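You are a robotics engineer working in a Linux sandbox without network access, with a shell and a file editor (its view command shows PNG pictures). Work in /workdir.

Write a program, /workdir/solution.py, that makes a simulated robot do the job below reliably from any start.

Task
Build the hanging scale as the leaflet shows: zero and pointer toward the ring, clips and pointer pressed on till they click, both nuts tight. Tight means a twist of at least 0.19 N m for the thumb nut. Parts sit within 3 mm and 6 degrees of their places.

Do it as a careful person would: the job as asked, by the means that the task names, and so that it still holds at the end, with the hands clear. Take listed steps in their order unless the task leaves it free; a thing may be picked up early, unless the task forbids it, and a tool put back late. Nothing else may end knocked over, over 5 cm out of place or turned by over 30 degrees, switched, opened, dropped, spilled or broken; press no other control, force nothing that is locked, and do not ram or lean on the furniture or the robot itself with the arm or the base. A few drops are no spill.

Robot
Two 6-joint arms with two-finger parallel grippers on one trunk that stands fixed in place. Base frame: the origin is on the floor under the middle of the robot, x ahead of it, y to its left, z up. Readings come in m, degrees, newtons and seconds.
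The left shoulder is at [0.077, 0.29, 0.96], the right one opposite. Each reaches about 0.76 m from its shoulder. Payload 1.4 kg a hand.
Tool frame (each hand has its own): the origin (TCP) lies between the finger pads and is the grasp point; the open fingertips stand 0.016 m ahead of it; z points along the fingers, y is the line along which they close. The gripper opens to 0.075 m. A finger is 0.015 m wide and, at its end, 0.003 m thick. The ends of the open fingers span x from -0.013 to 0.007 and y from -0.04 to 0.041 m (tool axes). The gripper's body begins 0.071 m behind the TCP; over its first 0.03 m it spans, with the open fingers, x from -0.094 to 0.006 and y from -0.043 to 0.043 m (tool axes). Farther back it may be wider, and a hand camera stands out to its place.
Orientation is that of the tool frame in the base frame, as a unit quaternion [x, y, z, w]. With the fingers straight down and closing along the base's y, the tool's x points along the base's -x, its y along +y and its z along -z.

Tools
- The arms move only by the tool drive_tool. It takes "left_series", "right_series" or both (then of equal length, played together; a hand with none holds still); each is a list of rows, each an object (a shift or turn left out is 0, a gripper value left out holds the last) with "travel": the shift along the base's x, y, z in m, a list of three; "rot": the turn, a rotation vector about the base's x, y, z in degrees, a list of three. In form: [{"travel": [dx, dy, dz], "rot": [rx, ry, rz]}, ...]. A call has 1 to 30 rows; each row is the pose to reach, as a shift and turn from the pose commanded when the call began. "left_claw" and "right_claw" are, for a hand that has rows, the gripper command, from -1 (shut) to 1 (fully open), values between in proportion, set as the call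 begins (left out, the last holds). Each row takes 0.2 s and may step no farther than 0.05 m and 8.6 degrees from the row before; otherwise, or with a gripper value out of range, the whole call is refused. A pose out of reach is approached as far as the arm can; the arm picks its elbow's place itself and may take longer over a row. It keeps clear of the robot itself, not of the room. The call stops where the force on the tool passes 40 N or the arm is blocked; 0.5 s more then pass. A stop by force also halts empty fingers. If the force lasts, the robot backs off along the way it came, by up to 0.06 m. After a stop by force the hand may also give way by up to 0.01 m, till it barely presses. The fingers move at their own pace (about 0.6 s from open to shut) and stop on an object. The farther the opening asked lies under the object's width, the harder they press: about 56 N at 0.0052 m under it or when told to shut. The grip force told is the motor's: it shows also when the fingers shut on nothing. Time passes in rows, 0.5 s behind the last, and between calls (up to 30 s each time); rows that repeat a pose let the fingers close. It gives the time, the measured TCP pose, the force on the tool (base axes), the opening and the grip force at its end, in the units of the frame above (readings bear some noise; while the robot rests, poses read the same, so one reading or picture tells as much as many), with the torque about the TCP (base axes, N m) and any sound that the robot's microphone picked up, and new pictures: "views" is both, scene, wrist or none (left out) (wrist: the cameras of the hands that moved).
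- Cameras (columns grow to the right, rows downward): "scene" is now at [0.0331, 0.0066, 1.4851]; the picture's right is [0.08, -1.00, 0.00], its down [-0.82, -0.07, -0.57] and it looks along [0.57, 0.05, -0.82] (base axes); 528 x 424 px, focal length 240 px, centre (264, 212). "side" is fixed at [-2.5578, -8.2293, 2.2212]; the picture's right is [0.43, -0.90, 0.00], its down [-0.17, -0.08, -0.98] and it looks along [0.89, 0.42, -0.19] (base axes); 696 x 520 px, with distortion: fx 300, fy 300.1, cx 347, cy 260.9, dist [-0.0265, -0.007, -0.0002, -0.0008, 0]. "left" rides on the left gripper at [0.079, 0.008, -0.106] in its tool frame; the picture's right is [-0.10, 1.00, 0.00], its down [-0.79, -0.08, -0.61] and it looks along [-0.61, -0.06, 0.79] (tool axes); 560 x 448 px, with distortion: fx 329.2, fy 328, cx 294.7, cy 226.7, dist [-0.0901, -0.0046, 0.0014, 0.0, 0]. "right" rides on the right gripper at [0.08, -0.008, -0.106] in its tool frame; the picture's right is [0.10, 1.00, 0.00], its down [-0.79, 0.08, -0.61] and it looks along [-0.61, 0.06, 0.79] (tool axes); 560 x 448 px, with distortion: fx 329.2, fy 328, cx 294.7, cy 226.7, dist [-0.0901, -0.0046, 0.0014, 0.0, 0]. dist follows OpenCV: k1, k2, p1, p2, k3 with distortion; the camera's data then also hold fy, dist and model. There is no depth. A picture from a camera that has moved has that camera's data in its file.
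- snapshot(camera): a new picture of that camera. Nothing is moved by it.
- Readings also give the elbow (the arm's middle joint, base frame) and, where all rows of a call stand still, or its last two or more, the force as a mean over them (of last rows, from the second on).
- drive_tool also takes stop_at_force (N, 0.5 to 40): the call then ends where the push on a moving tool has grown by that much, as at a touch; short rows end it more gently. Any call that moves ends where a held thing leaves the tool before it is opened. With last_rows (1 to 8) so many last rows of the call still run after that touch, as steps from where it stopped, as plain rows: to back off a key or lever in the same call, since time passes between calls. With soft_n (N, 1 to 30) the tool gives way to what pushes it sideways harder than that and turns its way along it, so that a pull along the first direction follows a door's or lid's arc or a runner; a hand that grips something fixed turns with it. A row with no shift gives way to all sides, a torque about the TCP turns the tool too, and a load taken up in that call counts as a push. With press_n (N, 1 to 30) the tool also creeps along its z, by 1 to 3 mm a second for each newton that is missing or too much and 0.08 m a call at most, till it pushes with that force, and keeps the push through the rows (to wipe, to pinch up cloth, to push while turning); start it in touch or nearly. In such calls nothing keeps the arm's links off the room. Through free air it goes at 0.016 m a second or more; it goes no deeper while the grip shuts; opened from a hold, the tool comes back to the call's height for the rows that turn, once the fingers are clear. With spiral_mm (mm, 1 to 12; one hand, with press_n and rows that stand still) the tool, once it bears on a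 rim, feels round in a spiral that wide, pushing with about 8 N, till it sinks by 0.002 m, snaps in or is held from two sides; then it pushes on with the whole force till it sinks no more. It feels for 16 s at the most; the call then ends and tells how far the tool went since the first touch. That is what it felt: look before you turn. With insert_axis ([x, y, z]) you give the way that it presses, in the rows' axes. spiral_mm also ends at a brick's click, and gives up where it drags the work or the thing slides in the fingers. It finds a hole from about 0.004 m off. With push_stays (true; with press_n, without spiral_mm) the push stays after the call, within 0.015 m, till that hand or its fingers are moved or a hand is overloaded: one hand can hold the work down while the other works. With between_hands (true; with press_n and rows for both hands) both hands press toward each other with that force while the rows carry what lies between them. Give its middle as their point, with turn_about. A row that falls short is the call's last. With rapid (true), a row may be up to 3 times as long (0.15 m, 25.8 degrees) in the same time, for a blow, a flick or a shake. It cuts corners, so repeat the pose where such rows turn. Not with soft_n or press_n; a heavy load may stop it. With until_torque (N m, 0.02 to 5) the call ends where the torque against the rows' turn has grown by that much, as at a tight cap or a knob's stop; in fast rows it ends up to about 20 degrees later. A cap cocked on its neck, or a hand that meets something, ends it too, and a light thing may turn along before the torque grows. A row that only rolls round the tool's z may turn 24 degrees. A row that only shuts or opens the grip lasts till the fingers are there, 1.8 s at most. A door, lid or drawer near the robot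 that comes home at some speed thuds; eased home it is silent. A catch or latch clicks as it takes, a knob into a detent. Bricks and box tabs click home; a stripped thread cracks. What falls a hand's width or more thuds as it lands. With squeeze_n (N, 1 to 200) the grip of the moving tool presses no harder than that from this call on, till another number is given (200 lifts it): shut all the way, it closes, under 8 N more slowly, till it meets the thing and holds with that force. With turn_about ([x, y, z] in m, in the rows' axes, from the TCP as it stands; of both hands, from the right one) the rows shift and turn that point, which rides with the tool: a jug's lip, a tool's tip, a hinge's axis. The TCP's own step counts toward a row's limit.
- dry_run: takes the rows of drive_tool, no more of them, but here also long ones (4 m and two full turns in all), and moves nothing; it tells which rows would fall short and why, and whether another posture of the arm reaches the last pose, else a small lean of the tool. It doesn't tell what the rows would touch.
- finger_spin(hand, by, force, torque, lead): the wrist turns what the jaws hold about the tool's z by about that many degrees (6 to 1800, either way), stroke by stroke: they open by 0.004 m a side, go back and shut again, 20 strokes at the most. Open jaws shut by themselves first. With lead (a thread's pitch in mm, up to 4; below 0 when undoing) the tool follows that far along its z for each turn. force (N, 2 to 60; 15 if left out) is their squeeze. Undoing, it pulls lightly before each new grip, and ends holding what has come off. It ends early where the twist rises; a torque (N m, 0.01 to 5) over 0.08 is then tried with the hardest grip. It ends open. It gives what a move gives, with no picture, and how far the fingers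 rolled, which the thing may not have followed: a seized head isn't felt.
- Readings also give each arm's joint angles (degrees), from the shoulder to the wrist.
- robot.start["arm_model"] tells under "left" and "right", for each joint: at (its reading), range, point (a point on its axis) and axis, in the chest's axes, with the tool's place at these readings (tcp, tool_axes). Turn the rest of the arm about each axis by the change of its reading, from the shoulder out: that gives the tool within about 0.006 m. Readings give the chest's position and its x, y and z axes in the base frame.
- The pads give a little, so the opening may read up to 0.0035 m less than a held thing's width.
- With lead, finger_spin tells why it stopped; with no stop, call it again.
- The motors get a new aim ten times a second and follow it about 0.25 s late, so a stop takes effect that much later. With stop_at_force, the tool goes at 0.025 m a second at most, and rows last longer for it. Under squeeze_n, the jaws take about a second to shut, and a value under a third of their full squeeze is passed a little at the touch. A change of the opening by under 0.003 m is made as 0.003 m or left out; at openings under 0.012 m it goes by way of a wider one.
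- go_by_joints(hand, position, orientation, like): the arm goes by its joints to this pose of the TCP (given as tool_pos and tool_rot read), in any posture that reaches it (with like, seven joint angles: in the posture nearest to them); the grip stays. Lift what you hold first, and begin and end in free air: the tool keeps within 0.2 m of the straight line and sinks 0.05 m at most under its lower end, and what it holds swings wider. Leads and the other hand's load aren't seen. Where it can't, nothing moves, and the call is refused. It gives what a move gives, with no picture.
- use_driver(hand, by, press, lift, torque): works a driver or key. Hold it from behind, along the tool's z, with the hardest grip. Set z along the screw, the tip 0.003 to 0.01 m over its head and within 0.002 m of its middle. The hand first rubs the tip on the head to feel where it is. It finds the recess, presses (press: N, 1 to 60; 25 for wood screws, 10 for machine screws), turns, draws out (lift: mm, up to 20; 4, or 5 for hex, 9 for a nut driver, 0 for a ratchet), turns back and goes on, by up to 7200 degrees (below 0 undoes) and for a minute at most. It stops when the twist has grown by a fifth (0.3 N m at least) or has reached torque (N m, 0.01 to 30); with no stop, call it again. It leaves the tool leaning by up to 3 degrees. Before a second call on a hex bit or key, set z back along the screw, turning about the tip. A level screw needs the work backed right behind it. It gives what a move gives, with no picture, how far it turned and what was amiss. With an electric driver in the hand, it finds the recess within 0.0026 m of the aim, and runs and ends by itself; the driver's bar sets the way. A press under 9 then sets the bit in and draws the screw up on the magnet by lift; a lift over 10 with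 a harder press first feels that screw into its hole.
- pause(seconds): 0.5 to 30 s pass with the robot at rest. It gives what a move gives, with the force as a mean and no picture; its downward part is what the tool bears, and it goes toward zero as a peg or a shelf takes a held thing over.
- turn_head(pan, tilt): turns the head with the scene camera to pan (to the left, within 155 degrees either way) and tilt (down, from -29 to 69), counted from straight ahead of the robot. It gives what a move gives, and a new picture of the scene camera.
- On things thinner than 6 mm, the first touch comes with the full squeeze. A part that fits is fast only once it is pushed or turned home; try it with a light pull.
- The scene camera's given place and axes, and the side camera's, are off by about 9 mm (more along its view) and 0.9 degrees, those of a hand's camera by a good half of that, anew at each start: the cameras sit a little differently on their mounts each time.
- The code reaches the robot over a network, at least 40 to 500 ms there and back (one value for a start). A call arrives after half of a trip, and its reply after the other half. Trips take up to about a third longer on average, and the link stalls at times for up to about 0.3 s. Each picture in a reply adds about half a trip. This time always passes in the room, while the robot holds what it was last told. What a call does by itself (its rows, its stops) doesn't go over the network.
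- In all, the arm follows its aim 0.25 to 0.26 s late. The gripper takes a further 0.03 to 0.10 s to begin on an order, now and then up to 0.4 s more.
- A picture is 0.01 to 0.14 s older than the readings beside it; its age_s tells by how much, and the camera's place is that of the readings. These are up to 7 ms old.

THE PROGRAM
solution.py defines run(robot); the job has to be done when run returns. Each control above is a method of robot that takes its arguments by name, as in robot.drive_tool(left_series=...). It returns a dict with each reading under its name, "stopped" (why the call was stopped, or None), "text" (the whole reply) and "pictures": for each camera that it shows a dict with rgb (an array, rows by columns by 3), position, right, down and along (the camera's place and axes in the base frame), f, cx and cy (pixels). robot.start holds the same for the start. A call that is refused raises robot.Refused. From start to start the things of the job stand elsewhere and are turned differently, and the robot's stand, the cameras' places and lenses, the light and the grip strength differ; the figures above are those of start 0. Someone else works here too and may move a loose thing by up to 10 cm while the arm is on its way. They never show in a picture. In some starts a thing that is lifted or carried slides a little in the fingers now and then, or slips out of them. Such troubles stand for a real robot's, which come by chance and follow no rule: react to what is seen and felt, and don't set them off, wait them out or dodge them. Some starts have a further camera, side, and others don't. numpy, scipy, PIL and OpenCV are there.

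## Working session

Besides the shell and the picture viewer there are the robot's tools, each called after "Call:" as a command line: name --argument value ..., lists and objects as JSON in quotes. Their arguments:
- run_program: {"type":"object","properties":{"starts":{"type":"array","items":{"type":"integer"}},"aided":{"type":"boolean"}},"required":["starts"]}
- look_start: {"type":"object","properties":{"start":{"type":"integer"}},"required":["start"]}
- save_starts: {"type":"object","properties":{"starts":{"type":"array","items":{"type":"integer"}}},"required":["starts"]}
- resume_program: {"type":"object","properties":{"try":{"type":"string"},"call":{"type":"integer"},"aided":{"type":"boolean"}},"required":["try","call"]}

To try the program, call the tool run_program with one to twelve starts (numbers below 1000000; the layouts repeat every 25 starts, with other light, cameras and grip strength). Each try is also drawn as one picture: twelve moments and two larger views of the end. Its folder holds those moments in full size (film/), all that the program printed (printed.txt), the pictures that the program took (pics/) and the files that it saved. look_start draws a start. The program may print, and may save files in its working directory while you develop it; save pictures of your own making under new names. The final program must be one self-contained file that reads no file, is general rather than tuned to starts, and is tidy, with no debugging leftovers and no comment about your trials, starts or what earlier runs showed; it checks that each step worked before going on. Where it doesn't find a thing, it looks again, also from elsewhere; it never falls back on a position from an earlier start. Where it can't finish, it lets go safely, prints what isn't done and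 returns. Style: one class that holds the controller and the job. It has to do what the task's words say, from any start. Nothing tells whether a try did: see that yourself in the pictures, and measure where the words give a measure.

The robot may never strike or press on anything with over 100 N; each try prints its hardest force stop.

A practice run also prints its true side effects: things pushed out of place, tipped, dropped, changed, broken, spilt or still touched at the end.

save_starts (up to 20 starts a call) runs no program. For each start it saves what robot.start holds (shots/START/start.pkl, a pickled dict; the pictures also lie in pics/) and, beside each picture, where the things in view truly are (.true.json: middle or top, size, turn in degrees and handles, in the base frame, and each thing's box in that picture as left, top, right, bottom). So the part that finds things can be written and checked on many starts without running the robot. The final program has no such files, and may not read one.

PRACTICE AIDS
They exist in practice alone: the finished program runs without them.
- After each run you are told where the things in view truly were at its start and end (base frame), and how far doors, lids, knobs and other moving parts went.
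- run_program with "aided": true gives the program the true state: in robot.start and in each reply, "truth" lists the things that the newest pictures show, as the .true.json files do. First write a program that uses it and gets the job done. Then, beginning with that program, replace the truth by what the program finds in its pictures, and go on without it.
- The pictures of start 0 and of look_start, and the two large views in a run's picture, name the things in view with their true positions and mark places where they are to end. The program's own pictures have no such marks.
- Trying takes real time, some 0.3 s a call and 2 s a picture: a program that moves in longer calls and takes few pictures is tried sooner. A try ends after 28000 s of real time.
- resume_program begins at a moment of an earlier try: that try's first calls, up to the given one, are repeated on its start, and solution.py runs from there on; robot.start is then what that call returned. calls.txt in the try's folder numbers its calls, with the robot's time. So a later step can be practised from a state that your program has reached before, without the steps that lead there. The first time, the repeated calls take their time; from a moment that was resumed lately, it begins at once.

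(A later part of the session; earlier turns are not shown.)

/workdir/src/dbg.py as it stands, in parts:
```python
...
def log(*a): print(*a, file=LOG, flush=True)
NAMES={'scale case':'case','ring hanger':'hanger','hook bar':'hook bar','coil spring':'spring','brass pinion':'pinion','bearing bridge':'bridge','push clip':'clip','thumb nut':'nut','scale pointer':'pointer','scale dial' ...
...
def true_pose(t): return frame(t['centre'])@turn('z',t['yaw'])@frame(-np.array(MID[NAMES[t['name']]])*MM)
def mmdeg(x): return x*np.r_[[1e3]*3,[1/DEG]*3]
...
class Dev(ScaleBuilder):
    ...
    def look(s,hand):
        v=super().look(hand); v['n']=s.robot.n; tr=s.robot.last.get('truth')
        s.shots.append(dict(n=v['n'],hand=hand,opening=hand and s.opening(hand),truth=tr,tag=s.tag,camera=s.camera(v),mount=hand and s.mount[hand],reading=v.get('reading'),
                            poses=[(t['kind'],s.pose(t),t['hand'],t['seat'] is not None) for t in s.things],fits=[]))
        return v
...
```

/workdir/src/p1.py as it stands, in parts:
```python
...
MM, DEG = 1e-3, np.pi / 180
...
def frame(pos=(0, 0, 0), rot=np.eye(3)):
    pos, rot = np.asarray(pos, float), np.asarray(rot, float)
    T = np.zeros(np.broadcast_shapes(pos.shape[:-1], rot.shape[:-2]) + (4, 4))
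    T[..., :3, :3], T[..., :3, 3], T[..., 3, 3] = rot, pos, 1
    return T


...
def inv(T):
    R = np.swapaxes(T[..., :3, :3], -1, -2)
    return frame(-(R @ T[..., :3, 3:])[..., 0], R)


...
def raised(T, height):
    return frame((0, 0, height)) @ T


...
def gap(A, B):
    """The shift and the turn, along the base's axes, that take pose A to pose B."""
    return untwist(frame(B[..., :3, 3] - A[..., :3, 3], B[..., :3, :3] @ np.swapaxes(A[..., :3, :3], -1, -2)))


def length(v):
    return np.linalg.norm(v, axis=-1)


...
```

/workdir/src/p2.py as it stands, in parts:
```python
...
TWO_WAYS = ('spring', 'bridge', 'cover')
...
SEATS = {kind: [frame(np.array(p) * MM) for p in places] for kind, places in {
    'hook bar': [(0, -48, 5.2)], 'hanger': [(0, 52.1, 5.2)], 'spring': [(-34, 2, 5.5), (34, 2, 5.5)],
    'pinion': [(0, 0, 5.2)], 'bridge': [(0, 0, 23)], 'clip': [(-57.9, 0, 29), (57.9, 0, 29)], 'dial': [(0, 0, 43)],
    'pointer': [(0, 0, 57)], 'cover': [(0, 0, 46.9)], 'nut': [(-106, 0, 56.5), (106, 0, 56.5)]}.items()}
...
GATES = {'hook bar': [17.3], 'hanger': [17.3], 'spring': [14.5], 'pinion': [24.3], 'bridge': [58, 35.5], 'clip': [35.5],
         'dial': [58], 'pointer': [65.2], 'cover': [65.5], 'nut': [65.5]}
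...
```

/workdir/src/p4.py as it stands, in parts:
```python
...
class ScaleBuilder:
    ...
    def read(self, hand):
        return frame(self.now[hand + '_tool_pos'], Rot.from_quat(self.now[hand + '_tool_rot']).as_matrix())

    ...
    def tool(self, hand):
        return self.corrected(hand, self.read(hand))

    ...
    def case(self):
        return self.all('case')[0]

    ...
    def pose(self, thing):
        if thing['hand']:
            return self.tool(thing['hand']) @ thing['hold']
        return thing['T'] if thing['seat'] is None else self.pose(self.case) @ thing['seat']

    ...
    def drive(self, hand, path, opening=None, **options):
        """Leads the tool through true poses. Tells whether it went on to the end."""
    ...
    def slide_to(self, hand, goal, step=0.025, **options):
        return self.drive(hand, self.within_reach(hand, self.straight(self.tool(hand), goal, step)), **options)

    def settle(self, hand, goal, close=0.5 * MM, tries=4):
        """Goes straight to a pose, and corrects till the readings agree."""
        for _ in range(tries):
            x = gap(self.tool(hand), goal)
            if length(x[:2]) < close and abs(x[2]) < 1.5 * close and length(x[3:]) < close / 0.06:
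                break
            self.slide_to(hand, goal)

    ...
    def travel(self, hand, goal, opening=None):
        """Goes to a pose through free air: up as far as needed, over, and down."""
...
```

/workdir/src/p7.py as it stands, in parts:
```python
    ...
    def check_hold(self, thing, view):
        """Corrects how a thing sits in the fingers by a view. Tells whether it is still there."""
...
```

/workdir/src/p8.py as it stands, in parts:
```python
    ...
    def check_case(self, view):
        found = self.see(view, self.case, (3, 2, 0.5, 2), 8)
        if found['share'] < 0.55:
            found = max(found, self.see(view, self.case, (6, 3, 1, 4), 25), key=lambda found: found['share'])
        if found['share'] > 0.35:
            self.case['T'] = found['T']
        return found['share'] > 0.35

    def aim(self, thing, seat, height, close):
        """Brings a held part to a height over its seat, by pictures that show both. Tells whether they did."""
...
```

```bash
cd /workdir && cat src/p7.py src/p8.py src/dbg.py build.py lg.py ov.py exp/move.py; cat off.py
```

```text
    # ------------------------------------------------------------ taking, putting and drawing things

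    def grip(self, hand, opening):
        self.drive(hand, [self.tool(hand)] * 2, opening)

    def lift(self, hand, height):
        self.settle(hand, raised(self.tool(hand), height), 2 * MM, 2)

    def lower(self, hand, goal, beyond):
        """Goes slowly down to a pose and tries to go beyond, so as to bear lightly on what it meets. Gives the height left."""
        end = raised(goal, -beyond)
        self.drive(hand, self.within_reach(hand, np.array([*self.straight(self.tool(hand), end, 0.004), end])))
        return self.tool(hand)[2, 3] - goal[2, 3]

    def seek(self, thing):
        """Takes a close look at a loose part, and searches for it if it is no longer there."""
        kind = thing['kind']
        if kind == 'case':
            return self.seek_case()
        self.forget(thing)
        self.glance(middle(kind, thing['T']), 0.19 + 0.4 * np.ptp(POINTS[kind], axis=0).max())
        self.find(kind)
        thing.update(self.things[-1])
        self.things[-1], self.views = thing, []

    def seek_case(self):
        """Looks for the case about where it was, from above, and then from elsewhere."""
        case, ground = self.case, self.ground()
        for distance in (0.3, 0.36, 0.4, 0.33):
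            view = self.glance(middle('case', case['T']), distance)
            guesses = [T for _, poses in self.spot(view, 'case', ground, [case])[:1] for T in poses[0] @ turn('z', [0, 180])] if view else []
            guesses = [case['T']] * bool(view) + [T for T in guesses if T[:3, 0] @ case['T'][:3, 0] > 0]
            fits = [self.see(view, case, (12, 12, 6, 8), 40, T @ turn('z', spin)) for T in guesses for spin in (0, 7, -7)]
            found = max(fits, key=lambda found: found['share'], default=dict(share=0))
            if found['share'] > 0.5:
                case['T'], self.views = found['T'], []
                return
        raise RuntimeError('the case is lost from sight')

    def spy(self, hand, thing, errors, search):
        """Corrects the pose of a thing on the bench by a picture from where the hand is. Tells whether it showed."""
        found = self.see(self.look(hand), thing, errors, search)
        if found['share'] > 0.5:
            poses = alike(thing['kind'], found['T'])
            thing['T'] = poses[length(gap(poses, thing['T'])[:, 3:]).argmin()]
        return found['share'] > 0.5

    def check_hold(self, thing, view):
        """Corrects how a thing sits in the fingers by a view. Tells whether it is still there."""
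        hand, T = thing['hand'], self.pose(thing)
        found = self.see(view, thing, (2, 1.5, 0.05, 2), 8)
        if found['share'] < 0.88 * thing['share']:
            pivot = self.tool(hand) @ frame(TIP - 3 * MM * UP)
            turns = np.vstack([turn('y', [0, 6, -6, 15, -15]), turn('z', [5, -5])])
            tries = [self.see(view, thing, (3, 3, 5, 4), 16, guess) for guess in pivot @ turns @ inv(pivot) @ T]
            found = max([found] + tries, key=lambda f: f['share'] + 0.08 * (f is found))
        if found['share'] > 0.45:
            thing.update(hold=inv(self.tool(hand)) @ found['T'], share=max(found['share'], 0.7))
        return found['share'] > 0.45 and self.opening(hand) > 0.7 * MM

    def take(self, thing, hand, grasp):
        """Picks a thing up. Tells whether it is in the hand; if not, its place has been looked at anew."""
        kind = thing['kind']
        G, width, misses = self.grasps[kind]['tool'][grasp], self.grasps[kind]['width'][grasp], thing.get('misses', 0)
        self.make_way(hand)
        self.travel(hand, raised(thing['T'] @ G, 0.035), width + SPARE)
        if not self.spy(hand, thing, (8, 6, 8, 6) if kind == 'bridge' else (8, 2, 1, 5), 30):
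            self.seek(thing)
            return False
        if np.isinf(self.handling(kind, self.resting(thing)[None], self.terrain([thing]))[0, HANDS.index(hand), grasp]):
            return False
        self.settle(hand, raised(thing['T'] @ G, 0.016), MM, 2)
        self.spy(hand, thing, (2, 1.5, 1, 2), 8)
        self.settle(hand, raised(thing['T'] @ G, 0.014), MM, 2)
        left = self.lower(hand, thing['T'] @ G, (1 if kind in ROUND + ('case', 'bridge') else 4) * MM)
        if left < 3.5 * MM:
            self.grip(hand, 0)
            if -4.5 * MM < self.opening(hand) - width < 2 * MM:
                thing.update(hand=hand, hold=inv(self.tool(hand)) @ thing['T'], share=0.85)
                self.lift(hand, 0.03)
                if self.check_hold(thing, self.look(hand)):
                    return True
                self.lower(hand, thing['T'] @ G, 0)
                thing.update(hand=None)
        self.grip(hand, width + SPARE)
        self.lift(hand, 0.04)
        self.seek(thing)
        similar = length(gap(self.grasps[kind]['tool'], G) * (1, 1, 1, 0.02, 0.02, 0.02)) < 0.007
        thing['misses'] = misses + 2.0 * similar
        return False

    def ease(self, hand, left, beyond):
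        """Takes back most of the push that lower() left."""
        self.slide_to(hand, raised(self.tool(hand), np.clip(left + beyond - 1.5 * MM, 0, 0.012)))

    def let_go(self, thing):
        """Opens the fingers as far as there is room, and draws them off upward."""
        hand, tool = thing['hand'], self.tool(thing['hand'])
        thing.update(T=self.pose(thing), hand=None)
        H, widths = cv2.dilate(self.terrain(), disc(1)), self.opening(hand) + np.array([18, 14, 11, 8]) * MM
        width = next((w for w in widths if clearance(H, raised(tool, 3 * MM)[None], gripper_points(w))[0] > 0), widths[-1])
        self.grip(hand, max(width, 13 * MM))
        self.drive(hand, self.within_reach(hand, self.straight(self.tool(hand), raised(self.tool(hand), 0.032), 0.006)))

    def put(self, thing, grasp, goal):
        """Puts what a hand holds down on the bench."""
        hand, kind = thing['hand'], thing['kind']
        tool = goal @ self.grasps[kind]['tool'][grasp]
        hover = (0.035 if kind == 'case' else 0.015) + max(self.bench - carry(tool @ thing['hold'], POINTS[kind])[:, 2].min(), 0)
        self.travel(hand, raised(tool, hover))
        if self.check_hold(thing, self.look(hand)):
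            held = tool @ thing['hold']
            x = gap(held, goal) * (1 if kind in ROUND else (1, 1, 0, 0, 0, 1))
            tool = self.within_reach(hand, frame(held[:3, 3]) @ twist(x) @ frame(-held[:3, 3]) @ tool)
        self.settle(hand, raised(tool, hover - 0.005), 1.5 * MM)
        left = self.lower(hand, tool, 4 * MM)
        self.ease(hand, left, 4 * MM)
        if kind == 'case':
            self.settle(hand, raised(tool, max(left, 0)), 1.5 * MM, 3)
        self.let_go(thing)
        thing.update(T=goal, misses=0)
        if not self.spy(hand, thing, (6, 2, 1, 5), 20):
            self.seek(thing)

    def draw_near(self, thing):
        """Draws a part that can't be gripped where it lies to a better place, under a fingertip."""
        kind, H = thing['kind'], self.terrain([thing])
        ways = list(self.drags(thing))
        if not ways:
            raise RuntimeError(f'the {kind} is out of reach')
        hand, first, last, after, _ = min(ways, key=lambda way: way[4] + min(
            self.handling(kind, alike(kind, way[3])[::3], H).min(), 50 * self.reaches(middle(kind, way[3])[:2]).min()))
        before = thing['T']
        self.make_way(hand)
        self.travel(hand, raised(first, 0.025), 0)
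        if self.spy(hand, thing, (8, 2, 1, 5), 30):
            shift = frame(middle(kind, thing['T']) - middle(kind, before))
            self.settle(hand, self.within_reach(hand, raised(shift @ first, 0.008)), MM, 2)
            self.drive(hand, [self.tool(hand)] * 8, press_n=5, insert_axis=[0, 0, -1])
            start = self.tool(hand)
            self.drive(hand, self.straight(start, frame(last[:3, 3] - first[:3, 3]) @ start, 0.008), press_n=5, insert_axis=[0, 0, -1])
            self.lift(hand, 0.03)
            thing['T'] = after
        self.seek(thing)

    def fetch(self, thing, final, direct=True):
        """Gets a thing into a hand, in a grasp whose final cost is low, and gives that grasp. Not direct: puts it aside."""
        for _ in range(8):
            cost, hand, grasp, pose, goal = self.route(thing, final, direct)
            if np.isinf(cost):
                self.draw_near(thing)
                continue
            thing['T'] = pose
            if self.take(thing, hand, grasp):
                if goal is not None:
                    self.put(thing, grasp, goal)
                if goal is None or not direct:
                    return grasp
        raise RuntimeError(f"the {thing['kind']} could not be picked up")

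    def move_case(self, steps):
        """Clears a place on the bench where the arms can do these steps, and stands the case there."""
        self.site = self.work_spot(steps)
        while way := [thing for thing in self.loose() if self.in_the_way(thing, self.site[None])[0]]:
            self.fetch(way[0], np.minimum(self.seating(way[0]['kind'], 0, self.site[None])[0].min(0), 20), False)
        for _ in range(4):
            grasp = self.fetch(self.case, self.handling('case', self.site[None], self.terrain([self.case]))[0])
            self.put(self.case, grasp, self.site)
            x = gap(self.case['T'], self.site)
            if length(x[:2]) < 0.008 and length(x[3:5]) < 1.5 * DEG and abs(x[5]) < 5 * DEG:
                break
        else:
            raise RuntimeError('the case could not be stood in its place')
        self.mark_case(0)
        for hand in HANDS:
            self.measure_arm(hand, 3)
        self.site = self.case['T']

    # ------------------------------------------------------------ fitting the parts

    def check_case(self, view):
        found = self.see(view, self.case, (3, 2, 0.5, 2), 8)
        if found['share'] < 0.55:
            found = max(found, self.see(view, self.case, (6, 3, 1, 4), 25), key=lambda found: found['share'])
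        if found['share'] > 0.35:
            self.case['T'] = found['T']
        return found['share'] > 0.35

    def aim(self, thing, seat, height, close):
        """Brings a held part to a height over its seat, by pictures that show both. Tells whether they did."""
        hand = thing['hand']
        for n in range(5):
            view = self.look(hand)
            if not (self.check_hold(thing, view) and self.check_case(view)):
                return False
            goal = raised(self.case['T'] @ seat, height)
            x = gap(self.pose(thing), goal)
            log('  aim', mmdeg(x))
            straight = length(x[3:5]) < 1.2 * DEG and abs(x[5]) * POINTS[thing['kind']][:, :2].max() < 1.2 * close
            if straight and length(x[:2]) < close and abs(x[2]) < 2 * MM:
                break
            self.settle(hand, frame(x[:3]) @ self.tool(hand) if straight else goal @ inv(thing['hold']), 0.7 * close)
        return True

    def insert(self, thing, seat):
        """Lowers a held part onto its seat. Tells whether it got there."""
        hand, kind = thing['hand'], thing['kind']
        heights = np.array(GATES[kind]) * MM - seat[2, 3]
        top = max(heights[0] + 0.01, 0.054 - seat[2, 3], 0.05 * (kind == 'bridge'))
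        self.travel(hand, raised(self.case['T'] @ seat, top) @ inv(thing['hold']))
        if not self.aim(thing, seat, top, 1.5 * MM):
            return False
        for height, below in zip(heights, [*heights[1:] + 4 * MM, 0]):
            for attempt in range(3):
                self.settle(hand, raised(self.case['T'] @ seat, height + 4 * MM) @ inv(thing['hold']))
                if not self.aim(thing, seat, height + 4 * MM, 0.6 * MM):
                    return False
                left = self.lower(hand, raised(self.case['T'] @ seat, below) @ inv(thing['hold']), 0 if below else 4 * MM)
                view = self.look(hand)
                self.check_hold(thing, view), self.check_case(view)
                log('  at', mmdeg(gap(self.case['T'] @ seat, self.pose(thing))))
                if left < 0.6 * (height - below):
                    self.ease(hand, left, 0 if below else 4 * MM)
                    break
            else:
                return False
        return True

    def seat_of(self, kind, index):
        """Where a part is to go in the case. A spring goes by the pins of the two bars as they truly lie."""
        seat = SEATS[kind][index]
        if kind == 'spring':
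            a, b = [carry(self.all(bar)[0]['seat'], (seat[0, 3], 0, 0)) for bar in ('hook bar', 'hanger')]
            seat = frame((*(a + b)[:2] / 2, seat[2, 3])) @ turn('z', np.degrees(np.arctan2(a[0] - b[0], b[1] - a[1])))
        return seat

    def fit_part(self, kind, index):
        final = self.seating(kind, index, self.case['T'][None])[0]
        thing = min((t for t in self.loose() if t['kind'] == kind), key=lambda t: self.route(t, final.min(0))[0])
        grasp = self.fetch(thing, final.min(0))
        hand = thing['hand']
        seat = alike(kind, self.seat_of(kind, index))[final[:, HANDS.index(hand), grasp].argmin()]
        self.checkpoint('holding ' + kind)
        if not self.insert(thing, seat):
            raise RuntimeError('stuck')
        if kind in ('clip', 'pointer'):
            self.drive(hand, [self.tool(hand)] * 10, press_n=26, insert_axis=[0, 0, -1])
            self.drive(hand, [self.tool(hand)] * 8, press_n=3, insert_axis=[0, 0, -1])
        self.let_go(thing)
        view = self.look(hand)
        self.check_case(view)
        found = self.see(view, thing, (1.5, 1.5, 0.05, 2), 6, self.case['T'] @ seat)
        thing['seat'] = inv(self.case['T']) @ found['T']
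        log('SEATED', kind, mmdeg(gap(seat, thing['seat'])))

import pickle, time, traceback, os
np.set_printoptions(precision=1, suppress=True, linewidth=220)
LOG = open('log.txt', 'w')
def log(*a): print(*a, file=LOG, flush=True)
NAMES={'scale case':'case','ring hanger':'hanger','hook bar':'hook bar','coil spring':'spring','brass pinion':'pinion','bearing bridge':'bridge','push clip':'clip','thumb nut':'nut','scale pointer':'pointer','scale dial':'dial','glazed cover':'cover'}
MID={'case':(0,0,33),'hanger':(0,40.3,8.5),'hook bar':(0,-11.5,8.5),'spring':(0,0,6.5),'pinion':(0,0,30),'bridge':(0,0,3),'clip':(0,0,6),'nut':(0,0,16.5),'pointer':(0,21,6),'dial':(0,0,5.5),'cover':(0,0,15)}
def true_pose(t): return frame(t['centre'])@turn('z',t['yaw'])@frame(-np.array(MID[NAMES[t['name']]])*MM)
def mmdeg(x): return x*np.r_[[1e3]*3,[1/DEG]*3]
def brief(T): return '%s h%.1f t%.1f'%(T[:3,3]*1e3,heading(T),np.degrees(np.arccos(np.clip(T[2,2],-1,1))))
class Counter:
    def __init__(c,robot,n): c.robot,c.n,c.start,c.last=robot,n,robot.start,None
    def __getattr__(c,name):
        def f(**k):
            c.n+=1; c.last=getattr(c.robot,name)(**k); return c.last
        return f
class Dev(ScaleBuilder):
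    tag=''; verbose=False; keep=True
    def __init__(s,robot,resume=None):
        s.shots=[]; s.t0=time.process_time()
        if resume:
            d=pickle.load(open(resume,'rb')); s.__dict__.update(d['state']); s.robot=Counter(robot,d['n'])
            s.grasps,s.seats,s.views={kind: make_grasps(kind) for kind in PINCHES},{},[]
        else: super().__init__(Counter(robot,0))
    def checkpoint(s,name):
        if not s.keep: return
        st={k:v for k,v in s.__dict__.items() if k not in('robot','grasps','seats','views','shots','t0','verbose','keep')}
        st['now']={k:v for k,v in s.now.items() if k!='pictures'}; st['counts']={k:v.astype(np.float32) for k,v in st['counts'].items()}
        pickle.dump(dict(state=st,n=s.robot.n),open('ck_%d.pkl'%s.robot.n,'wb')); log('CHECKPOINT',name,s.robot.n,'t=%.0f'%s.now['clock'])
    def look(s,hand):
        v=super().look(hand); v['n']=s.robot.n; tr=s.robot.last.get('truth')
        s.shots.append(dict(n=v['n'],hand=hand,opening=hand and s.opening(hand),truth=tr,tag=s.tag,camera=s.camera(v),mount=hand and s.mount[hand],reading=v.get('reading'),
                            poses=[(t['kind'],s.pose(t),t['hand'],t['seat'] is not None) for t in s.things],fits=[]))
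        return v
    def see(s,view,thing,*a,**k):
        f=super().see(view,thing,*a,**k)
        if 'T' in thing:
            log('  see #%d'%view['n'],(view['hand'] or 'h')[0],thing['kind'],round(f['share'],2),f['count'],mmdeg(gap(s.pose(thing),f['T'])))
            if s.shots and s.shots[-1]['n']==view['n']: s.shots[-1]['fits'].append((thing['kind'],f['T'],f['share']))
        return f
    def call(s,name,**k):
        r=super().call(name,**k)
        if r['stopped']: log('  STOP',s.robot.n,name,r['stopped'])
        if s.verbose or name!='drive_tool' or any(x in k for x in('press_n','stop_at_force','until_torque')):
            h=k.get('hand') or ('left' if 'left_series' in k else 'right')
            log('  call',s.robot.n,name,{a:b for a,b in k.items() if 'series' not in a},h[0],s.tool(h)[:3,3]*1e3,'F',np.array(r[h+'_ft_force']),'w %.1f'%(1e3*s.opening(h)),r[h+'_finger_force'],s.extra(r))
        elif s.extra(r): log('  note',s.robot.n,s.extra(r))
        return r
    def extra(s,r):
        keys=('mean force','joints allow','clock','_tool_','_ft_force','_wrist_torque','_grip_width','_finger_force','_joint angles','_elbow','chest ','head pan')
        return ' | '.join(l for l in r['text'].split('\n') if l.strip() and not any(k in l.split(':')[0] for k in keys))[:400]
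    def add(s,kind,T):
        if T is not None: log('add',kind,brief(T@frame(MIDDLE[kind])),'#%d'%s.robot.n)
        return super().add(kind,T)
    def face_case(s,v): r=super().face_case(v); log('votes',r)
    def save(s): pickle.dump(s.shots,open('shots.pkl','wb'))
    def mem(s): import resource; return resource.getrusage(0).ru_maxrss//1024
def run(robot):
    s=Dev(robot,RESUME)
    try: experiment(s)
    except Exception as e: log(traceback.format_exc()); print('ERR',repr(e)[:200])
    print(len(s.shots),'views, clock',round(s.now['clock']),'calls',s.robot.n,'cpu',round(time.process_time()-s.t0),'MB',s.mem()); s.save()
def traced(name,show):
    def f(s,*a,**k):
        log('>',name,*show(s,*a,**k),'[call %d]'%s.robot.n); s.tag=name; t=time.process_time()
        r=getattr(ScaleBuilder,name)(s,*a,**k)
        if name=='route': log('<route %.1f'%r[0],r[1],r[2],'tilt %.0f'%slant(r[3]@s.grasps[a[0]['kind']]['tool'][r[2]],UP),'from',brief(r[3]),'to',None if r[4] is None else brief(r[4]),'cpu %.1f'%(time.process_time()-t))
        elif name=='work_spot': log('<spot',brief(r))
        elif name=='lower': log('<left %.1f'%(r*1e3),'Fz',s.now[a[0]+'_ft_force'][2])
        elif name=='grip': log('<w %.1f'%(1e3*s.opening(a[0])))
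        elif name in('take','fit_part','insert'): log('<',name,r)
        return r
    setattr(Dev,name,f)
for n in('seek','take','put','draw_near','route'): traced(n,lambda s,t,*a,**k:(t['kind'],))
for n in('work_spot','move_case'): traced(n,lambda s,*a,**k:())
def quiet(name,show):
    def f(s,*a,**k):
        r=getattr(ScaleBuilder,name)(s,*a,**k); log('  '+name,show(s,r,*a)); return r
    setattr(Dev,name,f)
quiet('lower',lambda s,r,h,*a:'left %.1f Fz %.1f'%(r*1e3,s.now[h+'_ft_force'][2]))
quiet('grip',lambda s,r,h,*a:'w %.1f'%(1e3*s.opening(h)))
for n in('fit_part',): traced(n,lambda s,*a,**k:a)
for n in('insert',): traced(n,lambda s,t,*a,**k:(t['kind'],))
import sys,glob,os
# build.py [experiment file [run_folder:call]] -> solution.py
os.chdir('/workdir')
parts=sorted(glob.glob('src/p*.py'))+(['src/dbg.py',sys.argv[1]] if sys.argv[1:] else ['src/end.py'])
text=''.join(open(f).read() for f in parts)
if sys.argv[1:]:
    ck=None
    if sys.argv[2:]:
        run,n=sys.argv[2].split(':'); ck=glob.glob(f'/workdir/runs/{run}*/ck_{n}.pkl'); assert len(ck)==1,ck; ck=ck[0]; print(ck)
    text+='\nRESUME=%r\n'%ck
compile(text,'solution.py','exec'); open('solution.py','w').write(text)
# lg.py RUN [from-regex [to-regex]] [-v]: compact log. Without -v: no 'see' lines. With -v: best 'see' per shot and kind
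import sys,glob,re
v='-v' in sys.argv; a=[x for x in sys.argv[1:] if x!='-v']
for d in sorted(glob.glob(f'/workdir/runs/{a[0]}*')):
    L=open(d+'/log.txt').read().split('\n'); print('==',d.split('/')[-1])
    if len(a)>1:
        i=[n for n,l in enumerate(L) if re.search(a[1],l)]; L=L[i[0]:] if i else []
    if len(a)>2:
        i=[n for n,l in enumerate(L) if n and re.search(a[2],l)]; L=L[:i[0]+1] if i else L
    out=[]
    for l in L:
        if l.startswith('> route') or l.startswith('< fit_part') or l.startswith('    ') or l.startswith('  File') and 'in f' in l[-5:]: continue
        l=re.sub(r' +',' ',l).replace('[ ','[').replace('. ',' ').replace('.]',']')
        m=re.match(r' see (#\d+) \w (.*?) ([01]\.\d+) ',l)
        if m:
            if not v: continue
            p=re.match(r' see (#\d+) \w (.*?) ([01]\.\d+) ',out[-1]) if out else None
            if p and p.groups()[:2]==m.groups()[:2]:
                if float(m[3])>float(p[3]): out[-1]=l+'*'
                continue
        out.append(l)
    t=''
    for l in out: t+=(';' if l.startswith(' ') and not v or l.startswith('< ') else '\n')+l[:260]
    print(t)
# ov.py RUN cols size n[:kind[:half]] ...  -> v/a.png : pictures of a run with the fitted (yellow) and other (magenta..) outlines
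import sys
exec(open('/workdir/off.py').read())
def shot(run,n):
    d=glob.glob(f'/workdir/runs/{run}*')[0]; S=pickle.load(open(d+'/shots.pkl','rb')); m=[x for x in S if x['n']==n][0]
    fs=sorted(glob.glob(d+'/pics/*.png')); fs=[f for f in fs if not os.path.basename(f).startswith('000')]
    fs.sort(key=lambda f:int(os.path.basename(f).split('_')[0])); cand=[f for f in fs if int(os.path.basename(f).split('_')[0])==n]
    fs=[f for f in fs]; f=fs[len(fs)-len(S)+[x['n'] for x in S].index(n)] if len(fs)>=len(S) else fs[[x['n'] for x in S].index(n)]
    j=json.load(open(f[:-4]+'.json')); j['rgb']=cv2.imread(f)[...,::-1]; v=make_view(j); v.update(m); v['fingers']=finger_solids(m['hand'],m['opening']); return v
if __name__=='__main__':
    run,cols,size=sys.argv[1],int(sys.argv[2]),int(sys.argv[3]); ims=[]
    for a in sys.argv[4:]:
        a=a.split(':'); v=shot(run,int(a[0])); s=blank(); s.mount={v['hand']:v['mount']}
        best={}
        for k,T,sh in v['fits']:
            if sh>=best.get(k,(0,0))[1]-1e-9: best[k]=(T,sh)
        items=[(k,T) for k,(T,sh) in best.items()]
        if len(a)>1 and a[1]: items=[i for i in items if i[0]==a[1]]+[i for i in items if i[0]!=a[1]] if a[1]!='-' else []
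        if 'case' in best and items:
            C=[T for k,T,h,se in v['poses'] if k=='case'][0]; items+=[(k,best['case'][0]@inv(C)@T) for k,T,h,se in v['poses'] if se]
        if len(a)>2: im=draw(s,v,items,size=size,centre=(float(a[3]),float(a[4])) if len(a)>3 else project(v,carry(inv(v['mount']),TIP)),half=int(a[2]),gamma=1.6)
        else: im=draw(s,v,items,size=size,centre=(280,224),half=280,gamma=1.6)
        cv2.putText(im,a[0],(4,14),0,.5,(0,255,255)); ims.append(im)
    sheet(ims,cols)
def experiment(s):
    s.note_bare()
    s.move_case(ORDER); s.checkpoint('moved')
    for k,i in ORDER[:6]:
        s.fit_part(k,i); s.checkpoint(k)
import os,glob,json,sys
_cwd=os.getcwd()
exec(''.join(open(f).read() for f in sorted(glob.glob('/workdir/src/p*.py')))+open('/workdir/src/dbg.py').read().replace("open('log.txt', 'w')","sys.stdout"))
def unpack(v):
    v=dict(v); rgb=cv2.imdecode(v['rgb'],-1); R=v['read']
    w=make_view(dict(f=v['K'][0,0],fy=v['K'][1,1],cx=v['K'][0,2],cy=v['K'][1,2],dist=v['dist'],rgb=rgb,position=R[:3,3],right=R[:3,0],down=R[:3,1],along=R[:3,2]))
    return dict(v,**w,fingers=v['hand'] and finger_solids(v['hand'],v['opening']))
_G={}
def blank(cls=None):
    s=object.__new__(cls or ScaleBuilder)
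    if not _G: _G.update({k:make_grasps(k) for k in PINCHES})
    s.grasps=_G; s.seats={}; s.views=[]; s.edge=np.float32(CHART[[0,0,-1,-1],[0,-1,-1,0]]); s.tall=np.zeros(MAP_SIZE,bool); s.top,s.unseen=np.ones((2,*CHART.shape[:2]),bool); s.counts={m:np.zeros(CHART.shape[:2]) for m in('bench','wood','paper')}; return s
def survey(run,views=True):
    d=pickle.load(open(f'/workdir/runs/{run}/survey.pkl','rb')); s=blank(); s.__dict__.update(d['state'])
    if 'given_root' not in d['state']:
        s.given_root=dict(s.root)
        if s.sightings: s.calibrate(); s.calibrate()
    if views: s.views=[dict(unpack(v),n=i) for i,v in enumerate(d['views'])]
    return s
def truth(start):
    out=[]
    for f in glob.glob(f'/workdir/shots/{start%25}/pics/*.true.json')+glob.glob(f'/workdir/extra/{start%25}.json'):
        d=json.load(open(f))
        for t in d['things'] if isinstance(d,dict) else d:
            if not any(u['name']==t['name'] and u['centre']==t['centre'] for u in out): out.append(t)
    return out
def draw(s,v,items,scale=1,gamma=1.4,centre=None,half=None,size=None):
    """items: (kind or solids, world pose)"""
    im=(255*(v['rgb'][...,::-1]/255.)**(1/gamma)).astype(np.uint8); Ci=inv(v['camera'] if 'camera' in v else s.camera(v)); pts=[]
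    items=[(SHAPES[k] if isinstance(k,str) else k,Ci@T) for k,T in items]
    for k,(solids,T) in enumerate(items):
        e=edges(v,solids,T,[it for j,it in enumerate(items) if j!=k]+[(v['fingers'],inv(s.mount[v['hand']]))],2.)
        pts.append(project(v,carry(T,e['P'])) if e else np.zeros((0,2)))
    x0=y0=0
    if size:
        if centre is None:
            p=pts[0] if len(pts[0]) else np.array([[0,0],[560,448]]); centre=(p.max(0)+p.min(0))/2; half=half or int((p.max(0)-p.min(0)).max()/2+15)
        x0,y0=int(centre[0])-half,int(centre[1])-half
        im=cv2.copyMakeBorder(im,400,400,400,400,0)[y0+400:y0+400+2*half,x0+400:x0+400+2*half]; scale=size/(2*half)
        im=cv2.resize(im,(size,size),interpolation=cv2.INTER_CUBIC)
    else: im=cv2.resize(im,None,fx=scale,fy=scale,interpolation=cv2.INTER_CUBIC if scale>=1 else cv2.INTER_AREA)
    for k,uv in enumerate(pts):
        for u in ((uv-(x0,y0)+0.5)*scale-0.5).round().astype(int):
            if 0<=u[0]<im.shape[1] and 0<=u[1]<im.shape[0]: im[u[1],u[0]]=[(0,255,255),(255,0,255),(0,0,255),(255,255,0)][min(k,1+k%3)]
    return im[::-1,::-1].copy()
def sheet(ims,cols,out='/workdir/v/a.png'):
    ims=list(ims)
    while len(ims)%cols: ims.append(ims[0]*0)
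    cv2.imwrite(out,np.vstack([np.hstack(ims[i:i+cols]) for i in range(0,len(ims),cols)]))
def ortho(s,v,z,x0,x1,y0,y1,res,T=np.eye(4)):
    xs=np.arange(x1,x0,-res); ys=np.arange(y1,y0,-res); X,Y=np.meshgrid(xs,ys,indexing='ij')
    p=carry(inv(s.camera(v))@T,np.stack([X,Y,0*X+z],-1)); im=sample(v['rgb'],project(v,p))*inside(v,p,0)[...,None]
    im=(255*(im[...,::-1]/255.)**(1/1.4)).astype(np.uint8).copy(); return im
def gridlines(im,x0,x1,y0,y1,res,step):
    for x in np.arange(np.ceil(x0/step)*step,x1,step):
        i=int(round((x1-x)/res)); im[min(i,len(im)-1),::3]=255; cv2.putText(im,'%d'%round(x*1e3),(0,i),0,.35,(0,255,255))
    for y in np.arange(np.ceil(y0/step)*step,y1,step):
        j=int(round((y1-y)/res)); im[::3,min(j,im.shape[1]-1)]=255; cv2.putText(im,'%d'%round(y*1e3),(j,10),0,.35,(0,255,255))
    return im
def mapimg(s,scale=.4):
    H=height_map([(SHAPES[t['kind']],s.pose(t)) for t in s.things],s.bench); im=np.stack([np.clip((H-s.bench)*3000+(H>s.bench+1e-4)*90,0,255)]*3,-1).astype(np.uint8)
    up=lambda m,k: cv2.resize(np.uint8(m)*k,MAP_SIZE[::-1],interpolation=cv2.INTER_NEAREST)
    im[...,1]|=up(s.counts['bench']>.5,60); im[...,2]|=up(s.counts['paper']>.5+s.counts['bench'],100); im[...,0]|=np.uint8(s.tall)*150
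    cv2.polylines(im,[((s.edge[:,0]-MAP_CORNER)/CELL)[:,::-1].astype(np.int32)],True,(0,255,255),2)
    return cv2.resize(im[250:,:][::-1,::-1],None,fx=scale,fy=scale,interpolation=cv2.INTER_AREA)

EXTRA={4:(.70,.04),7:(.569,.222),18:(.65,.235)}
def synth(start):
    """planner state from the truth"""
    s=survey('016_start0',False); TT=truth(start); s.things=[]; s.bench=.74
    for h in HANDS: s.root[h]=s.given_root[h]; s.offsets[h]=np.zeros(6)
    pin=[t for t in TT if t['name']=='brass pinion'][0]['centre']; C=frame((pin[0]+.105,pin[1]-.195,.758))@turn('z',-90)
    s.add('case',C); s.add('cradle',raised(C,-.018)); s.add('board',frame((-.135,.303,-.018))@C); s.home=C
    for t in TT:
        k=NAMES.get(t['name'])
        if k and k!='case':
            T=true_pose(t)
            if k=='nut' and t['centre'][2]<.763: T=frame(t['centre'])@turn('z',t['yaw']-90)@turn('x',90)@frame((0,0,-.0165))
            if k not in('bridge','nut','pinion') and T[2,3]<.744: T[2,3]=.74
            s.add(k,T)
    if start%25 in EXTRA and len(s.all('clip'))<2: s.add('clip',frame((*EXTRA[start%25],.74)))
    s.top=(CHART[...,0]>C[0,3]-.245)&(CHART[...,0]<C[0,3]+.55)&(np.abs(CHART[...,1]-C[1,3])<.72)
    X,Y=np.meshgrid(np.arange(MAP_SIZE[0])*CELL+MAP_CORNER[0],np.arange(MAP_SIZE[1])*CELL+MAP_CORNER[1],indexing='ij')
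    s.tall=(X>C[0,3]+.24)&(np.abs(Y-C[1,3]+.05)<.2); s.edge=cv2.convexHull(np.float32(CHART[s.top])); s.counts={'bench':s.top*1.,'wood':s.top*0.,'paper':s.top*0.}
    return s
```

```bash
cd /workdir && python - <<'E'
import re
s=open('src/dbg.py').read()
s=s.replace("keys=('mean force',","keys=('stops so far','mean force',")
s=s.replace("    def add(s,kind,T):","""    def rel(s,kind,seat=None):
        tr=[t for t in (s.shots[-1]['truth'] or []) if t['name'] in NAMES]
        c=[true_pose(t) for t in tr if NAMES[t['name']]=='case']; p=[true_pose(t) for t in tr if NAMES[t['name']]==kind]
        if not c or not p: return 'n/a'
        seat=SEATS[kind][0] if seat is None else seat
        x=min((mmdeg(gap(seat,inv(c[0])@T)) for T in p),key=lambda x:length(x[:3]))
        if kind in TWO_WAYS: x[5]=(x[5]+90)%180-90
        return x[[0,1,2,5]]
    def add(s,kind,T):""",1)
open('src/dbg.py','w').write(s)
E
grep -n "stops so far" -r runs/021_start0/log.txt | head -3
cat > exp/spiral.py <<'E'
def experiment(s):
    thing=[t for t in s.things if t['hand']][0]; hand=thing['hand']; kind=thing['kind']; seat=SEATS[kind][0]
    gate=GATES[kind][0]*MM-seat[2,3]
    top=0.054-seat[2,3]
    s.travel(hand, raised(s.case['T'] @ seat, top) @ inv(thing['hold']))
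    s.aim(thing,seat,top,1.5*MM)
    for off,force in (((2.5,0),8),((0,2.5),8),((-3.5,0),6),((0,-3.5),12)):
        st=frame((off[0]*MM,off[1]*MM,0))@seat
        s.settle(hand, raised(s.case['T'] @ st, gate + 4 * MM) @ inv(thing['hold']))
        s.aim(thing,st,gate+4*MM,0.6*MM)
        log('OFF',off,'true',s.rel(kind),'t',s.now['clock'])
        s.drive(hand,[s.tool(hand)]*3,press_n=force,spiral_mm=5,insert_axis=[0,0,-1])
        v=s.look(hand); s.check_hold(thing,v); s.check_case(v)
        log('AFTER true',s.rel(kind),'seen',mmdeg(gap(seat,inv(s.case['T'])@s.pose(thing))),'t',s.now['clock'])
        s.slide_to(hand,raised(s.tool(hand),0.02),0.005)
        v=s.look(hand); s.check_hold(thing,v); s.check_case(v)
        log('UP true',s.rel(kind),'seen',mmdeg(gap(seat,inv(s.case['T'])@s.pose(thing))))
E
python build.py exp/spiral.py 020:234
```

```text
233:  note 241 stops so far: 1, the hardest at 40 N | stopped in row 1 (right hand): the force on the tool passed its limit at 40 N (the readings are from after the stop); the commanded pose is now the measured one
235:  note 242 stops so far: 1, the hardest at 40 N
248:  note 244 stops so far: 1, the hardest at 40 N
/workdir/runs/020_start0/ck_234.pkl
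```

Call:
resume_program --try "runs/020_start0" --call 234 --aided true

```text
start 0: the program ran to its end; ended at 497 s after 3 calls; force stops 0; side effects: scale hook is still touched; picture: runs/022_start0/film.png
truly, at the start (base frame, m): ring hanger middle [0.416, -0.203, 0.748], turned 169.0 degrees; hook bar middle [0.584, -0.107, 0.748], turned -85.0 degrees; coil spring middle [0.441, 0.048, 0.746], turned -1.0 degrees; coil spring middle [0.728, 0.085, 0.746], turned 120.0 degrees; brass pinion middle [0.47, 0.295, 0.778], turned -90.0 degrees; bearing bridge middle [0.456, 0.444, 0.76], turned -92.0 degrees; scale dial middle [0.685, -0.309, 0.745], turned 174.0 degrees; glazed cover middle [0.717, 0.446, 0.755], turned 55.0 degrees; scale pointer middle [0.468, -0.356, 0.746], turned -115.0 degrees; push clip middle [0.358, 0.332, 0.746], turned -82.0 degrees; thumb nut middle [0.372, 0.186, 0.753], turned 129.0 degrees; push clip middle [0.47, 0.582, 0.746], turned -164.0 degrees; thumb nut middle [0.392, 0.029, 0.753], turned 124.0 degrees; scale case middle [0.575, 0.1, 0.791], turned -90.0 degrees
truly, at the end (base frame, m): ring hanger middle [0.416, -0.203, 0.748], turned 169.0 degrees; hook bar middle [0.37, 0.09, 0.8], turned -151.0 degrees; coil spring middle [0.428, 0.228, 0.746], turned 90.0 degrees; coil spring middle [0.728, 0.085, 0.746], turned 120.0 degrees; brass pinion middle [0.47, 0.295, 0.778], turned -90.0 degrees; bearing bridge middle [0.456, 0.444, 0.76], turned -92.0 degrees; scale dial middle [0.685, -0.309, 0.745], turned 174.0 degrees; glazed cover middle [0.717, 0.446, 0.755], turned 55.0 degrees; push clip middle [0.358, 0.332, 0.746], turned -82.0 degrees; thumb nut middle [0.372, 0.186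, 0.753], turned 129.0 degrees; push clip middle [0.47, 0.582, 0.746], turned -164.0 degrees; thumb nut middle [0.404, -0.11, 0.756], turned -74.0 degrees; scale case middle [0.399, 0.038, 0.773], turned -150.0 degrees
ERR KeyError('share')
1 views, clock 496 calls 237 cpu 1 MB 126
```

```bash
cd /workdir && sed -i "s/^    gate=GATES/    thing.setdefault('share',0.85)\n    gate=GATES/" exp/spiral.py && head -5 exp/spiral.py && python build.py exp/spiral.py 020:234
```

```text
def experiment(s):
    thing=[t for t in s.things if t['hand']][0]; hand=thing['hand']; kind=thing['kind']; seat=SEATS[kind][0]
    thing.setdefault('share',0.85)
    gate=GATES[kind][0]*MM-seat[2,3]
    top=0.054-seat[2,3]
/workdir/runs/020_start0/ck_234.pkl
```

Call:
resume_program --try "runs/020_start0" --call 234 --aided true

```text
start 0: the program ran to its end; ended at 651 s after 87 calls; force stops 0; side effects: scale hook is still touched; picture: runs/023_start0/film.png
truly, at the start (base frame, m): ring hanger middle [0.416, -0.203, 0.748], turned 169.0 degrees; hook bar middle [0.584, -0.107, 0.748], turned -85.0 degrees; coil spring middle [0.441, 0.048, 0.746], turned -1.0 degrees; coil spring middle [0.728, 0.085, 0.746], turned 120.0 degrees; brass pinion middle [0.47, 0.295, 0.778], turned -90.0 degrees; bearing bridge middle [0.456, 0.444, 0.76], turned -92.0 degrees; scale dial middle [0.685, -0.309, 0.745], turned 174.0 degrees; glazed cover middle [0.717, 0.446, 0.755], turned 55.0 degrees; scale pointer middle [0.468, -0.356, 0.746], turned -115.0 degrees; push clip middle [0.358, 0.332, 0.746], turned -82.0 degrees; thumb nut middle [0.372, 0.186, 0.753], turned 129.0 degrees; push clip middle [0.47, 0.582, 0.746], turned -164.0 degrees; thumb nut middle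 [0.392, 0.029, 0.753], turned 124.0 degrees; scale case middle [0.575, 0.1, 0.791], turned -90.0 degrees
truly, at the end (base frame, m): ring hanger middle [0.416, -0.203, 0.748], turned 169.0 degrees; hook bar middle [0.351, 0.065, 0.767], turned -142.0 degrees; coil spring middle [0.428, 0.228, 0.746], turned 90.0 degrees; coil spring middle [0.728, 0.085, 0.746], turned 120.0 degrees; brass pinion middle [0.47, 0.295, 0.778], turned -90.0 degrees; bearing bridge middle [0.456, 0.444, 0.76], turned -92.0 degrees; scale dial middle [0.685, -0.309, 0.745], turned 174.0 degrees; glazed cover middle [0.717, 0.446, 0.755], turned 55.0 degrees; push clip middle [0.358, 0.332, 0.746], turned -82.0 degrees; thumb nut middle [0.372, 0.186, 0.753], turned 129.0 degrees; thumb nut middle [0.404, -0.11, 0.756], turned -74.0 degrees; scale case middle [0.398, 0.01, 0.773], turned -141.0 degrees
26 views, clock 650 calls 321 cpu 5 MB 146
```

```bash
cd /workdir && grep -v "^  see\|^  aim" runs/023_start0/log.txt | cut -c1-520
```

```text
OFF (2.5, 0) true [ 2.9 -1.2 15.3  1. ] t 512.4
  call 252 drive_tool {'press_n': 8, 'spiral_mm': 5, 'insert_axis': [0, 0, -1]} r [373.3  50.3 760.8] F [ 3.9  6.3 11.8] w 6.0 56.5 the right tool went since the first touch: [0.0009, -0.0009, -0.0038]
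AFTER true [ 0.1 -0.2  0.3  1. ] seen [ 0.2  0.7  1.4 -0.8  2.2  0.5] t 531.6
UP true [ 0.6 -1.   1.3 -2. ] seen [ 0.3  1.2  3.1  1.6 -0.3 -2. ]
OFF (0, 2.5) true [ 0.5  0.7 13.3 -1. ] t 544.5
  call 265 drive_tool {'press_n': 8, 'spiral_mm': 5, 'insert_axis': [0, 0, -1]} r [371.3  34.4 761.3] F [ 1.9  7.6 11.7] w 6.0 56.1 the right tool went since the first touch: [0.0012, -0.0005, 0.0005]
AFTER true [-0.1 -0.5  0.3  0. ] seen [-0.   0.6  1.9 -0.9  2.8  1.2] t 564.0
UP true [-0.1 -0.2  5.3 -2. ] seen [ 0.3  1.   7.5  0.2  0.8 -2. ]
OFF (-3.5, 0) true [-2.9 -1.2 14.3  0. ] t 594.0
  STOP 292 drive_tool stopped in row 3 (right hand): it sank and bears again, or is held from two sides; the commanded pose is now the measured one
  call 292 drive_tool {'press_n': 6, 'spiral_mm': 5, 'insert_axis': [0, 0, -1]} r [366.9  29.3 762.7] F [ 0.4 -1.2  2.2] w 6.0 56.0 the right tool went since the first touch: [-0.0029, -0.0038, -0.0124] | stopped in row 3 (right hand): it sank and bears again, or is held from two sides; the commanded pose is now the measured one
AFTER true [ 0.4 -0.3  0.3 -1. ] seen [-0.   0.9  1.6  2.4  2.9 -1.7] t 608.1
UP true [ 1.8 -0.8 14.3 -2. ] seen [ 2.5  0.8 16.1  2.8  2.3 -1.5]
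OFF (0, -3.5) true [-1.8 -4.7 15.3  0. ] t 636.9
  STOP 318 drive_tool stopped in row 3 (right hand): it sank and bears again, or is held from two sides; the commanded pose is now the measured one
  call 318 drive_tool {'press_n': 12, 'spiral_mm': 5, 'insert_axis': [0, 0, -1]} r [360.8  33.  762.7] F [-1.8 -2.1  2.5] w 6.0 56.4 the right tool went since the first touch: [-0.0054, 0.0001, -0.011] | stopped in row 3 (right hand): it sank and bears again, or is held from two sides; the commanded pose is now the measured one
AFTER true [  1.8 -12.9   1.3   0. ] seen [  0.7 -12.2   2.    1.5   2.4   0.6] t 646.9
UP true [  2.1 -12.8  13.3  -1. ] seen [  2.3 -11.5  15.5   2.1   1.6   0. ]
```

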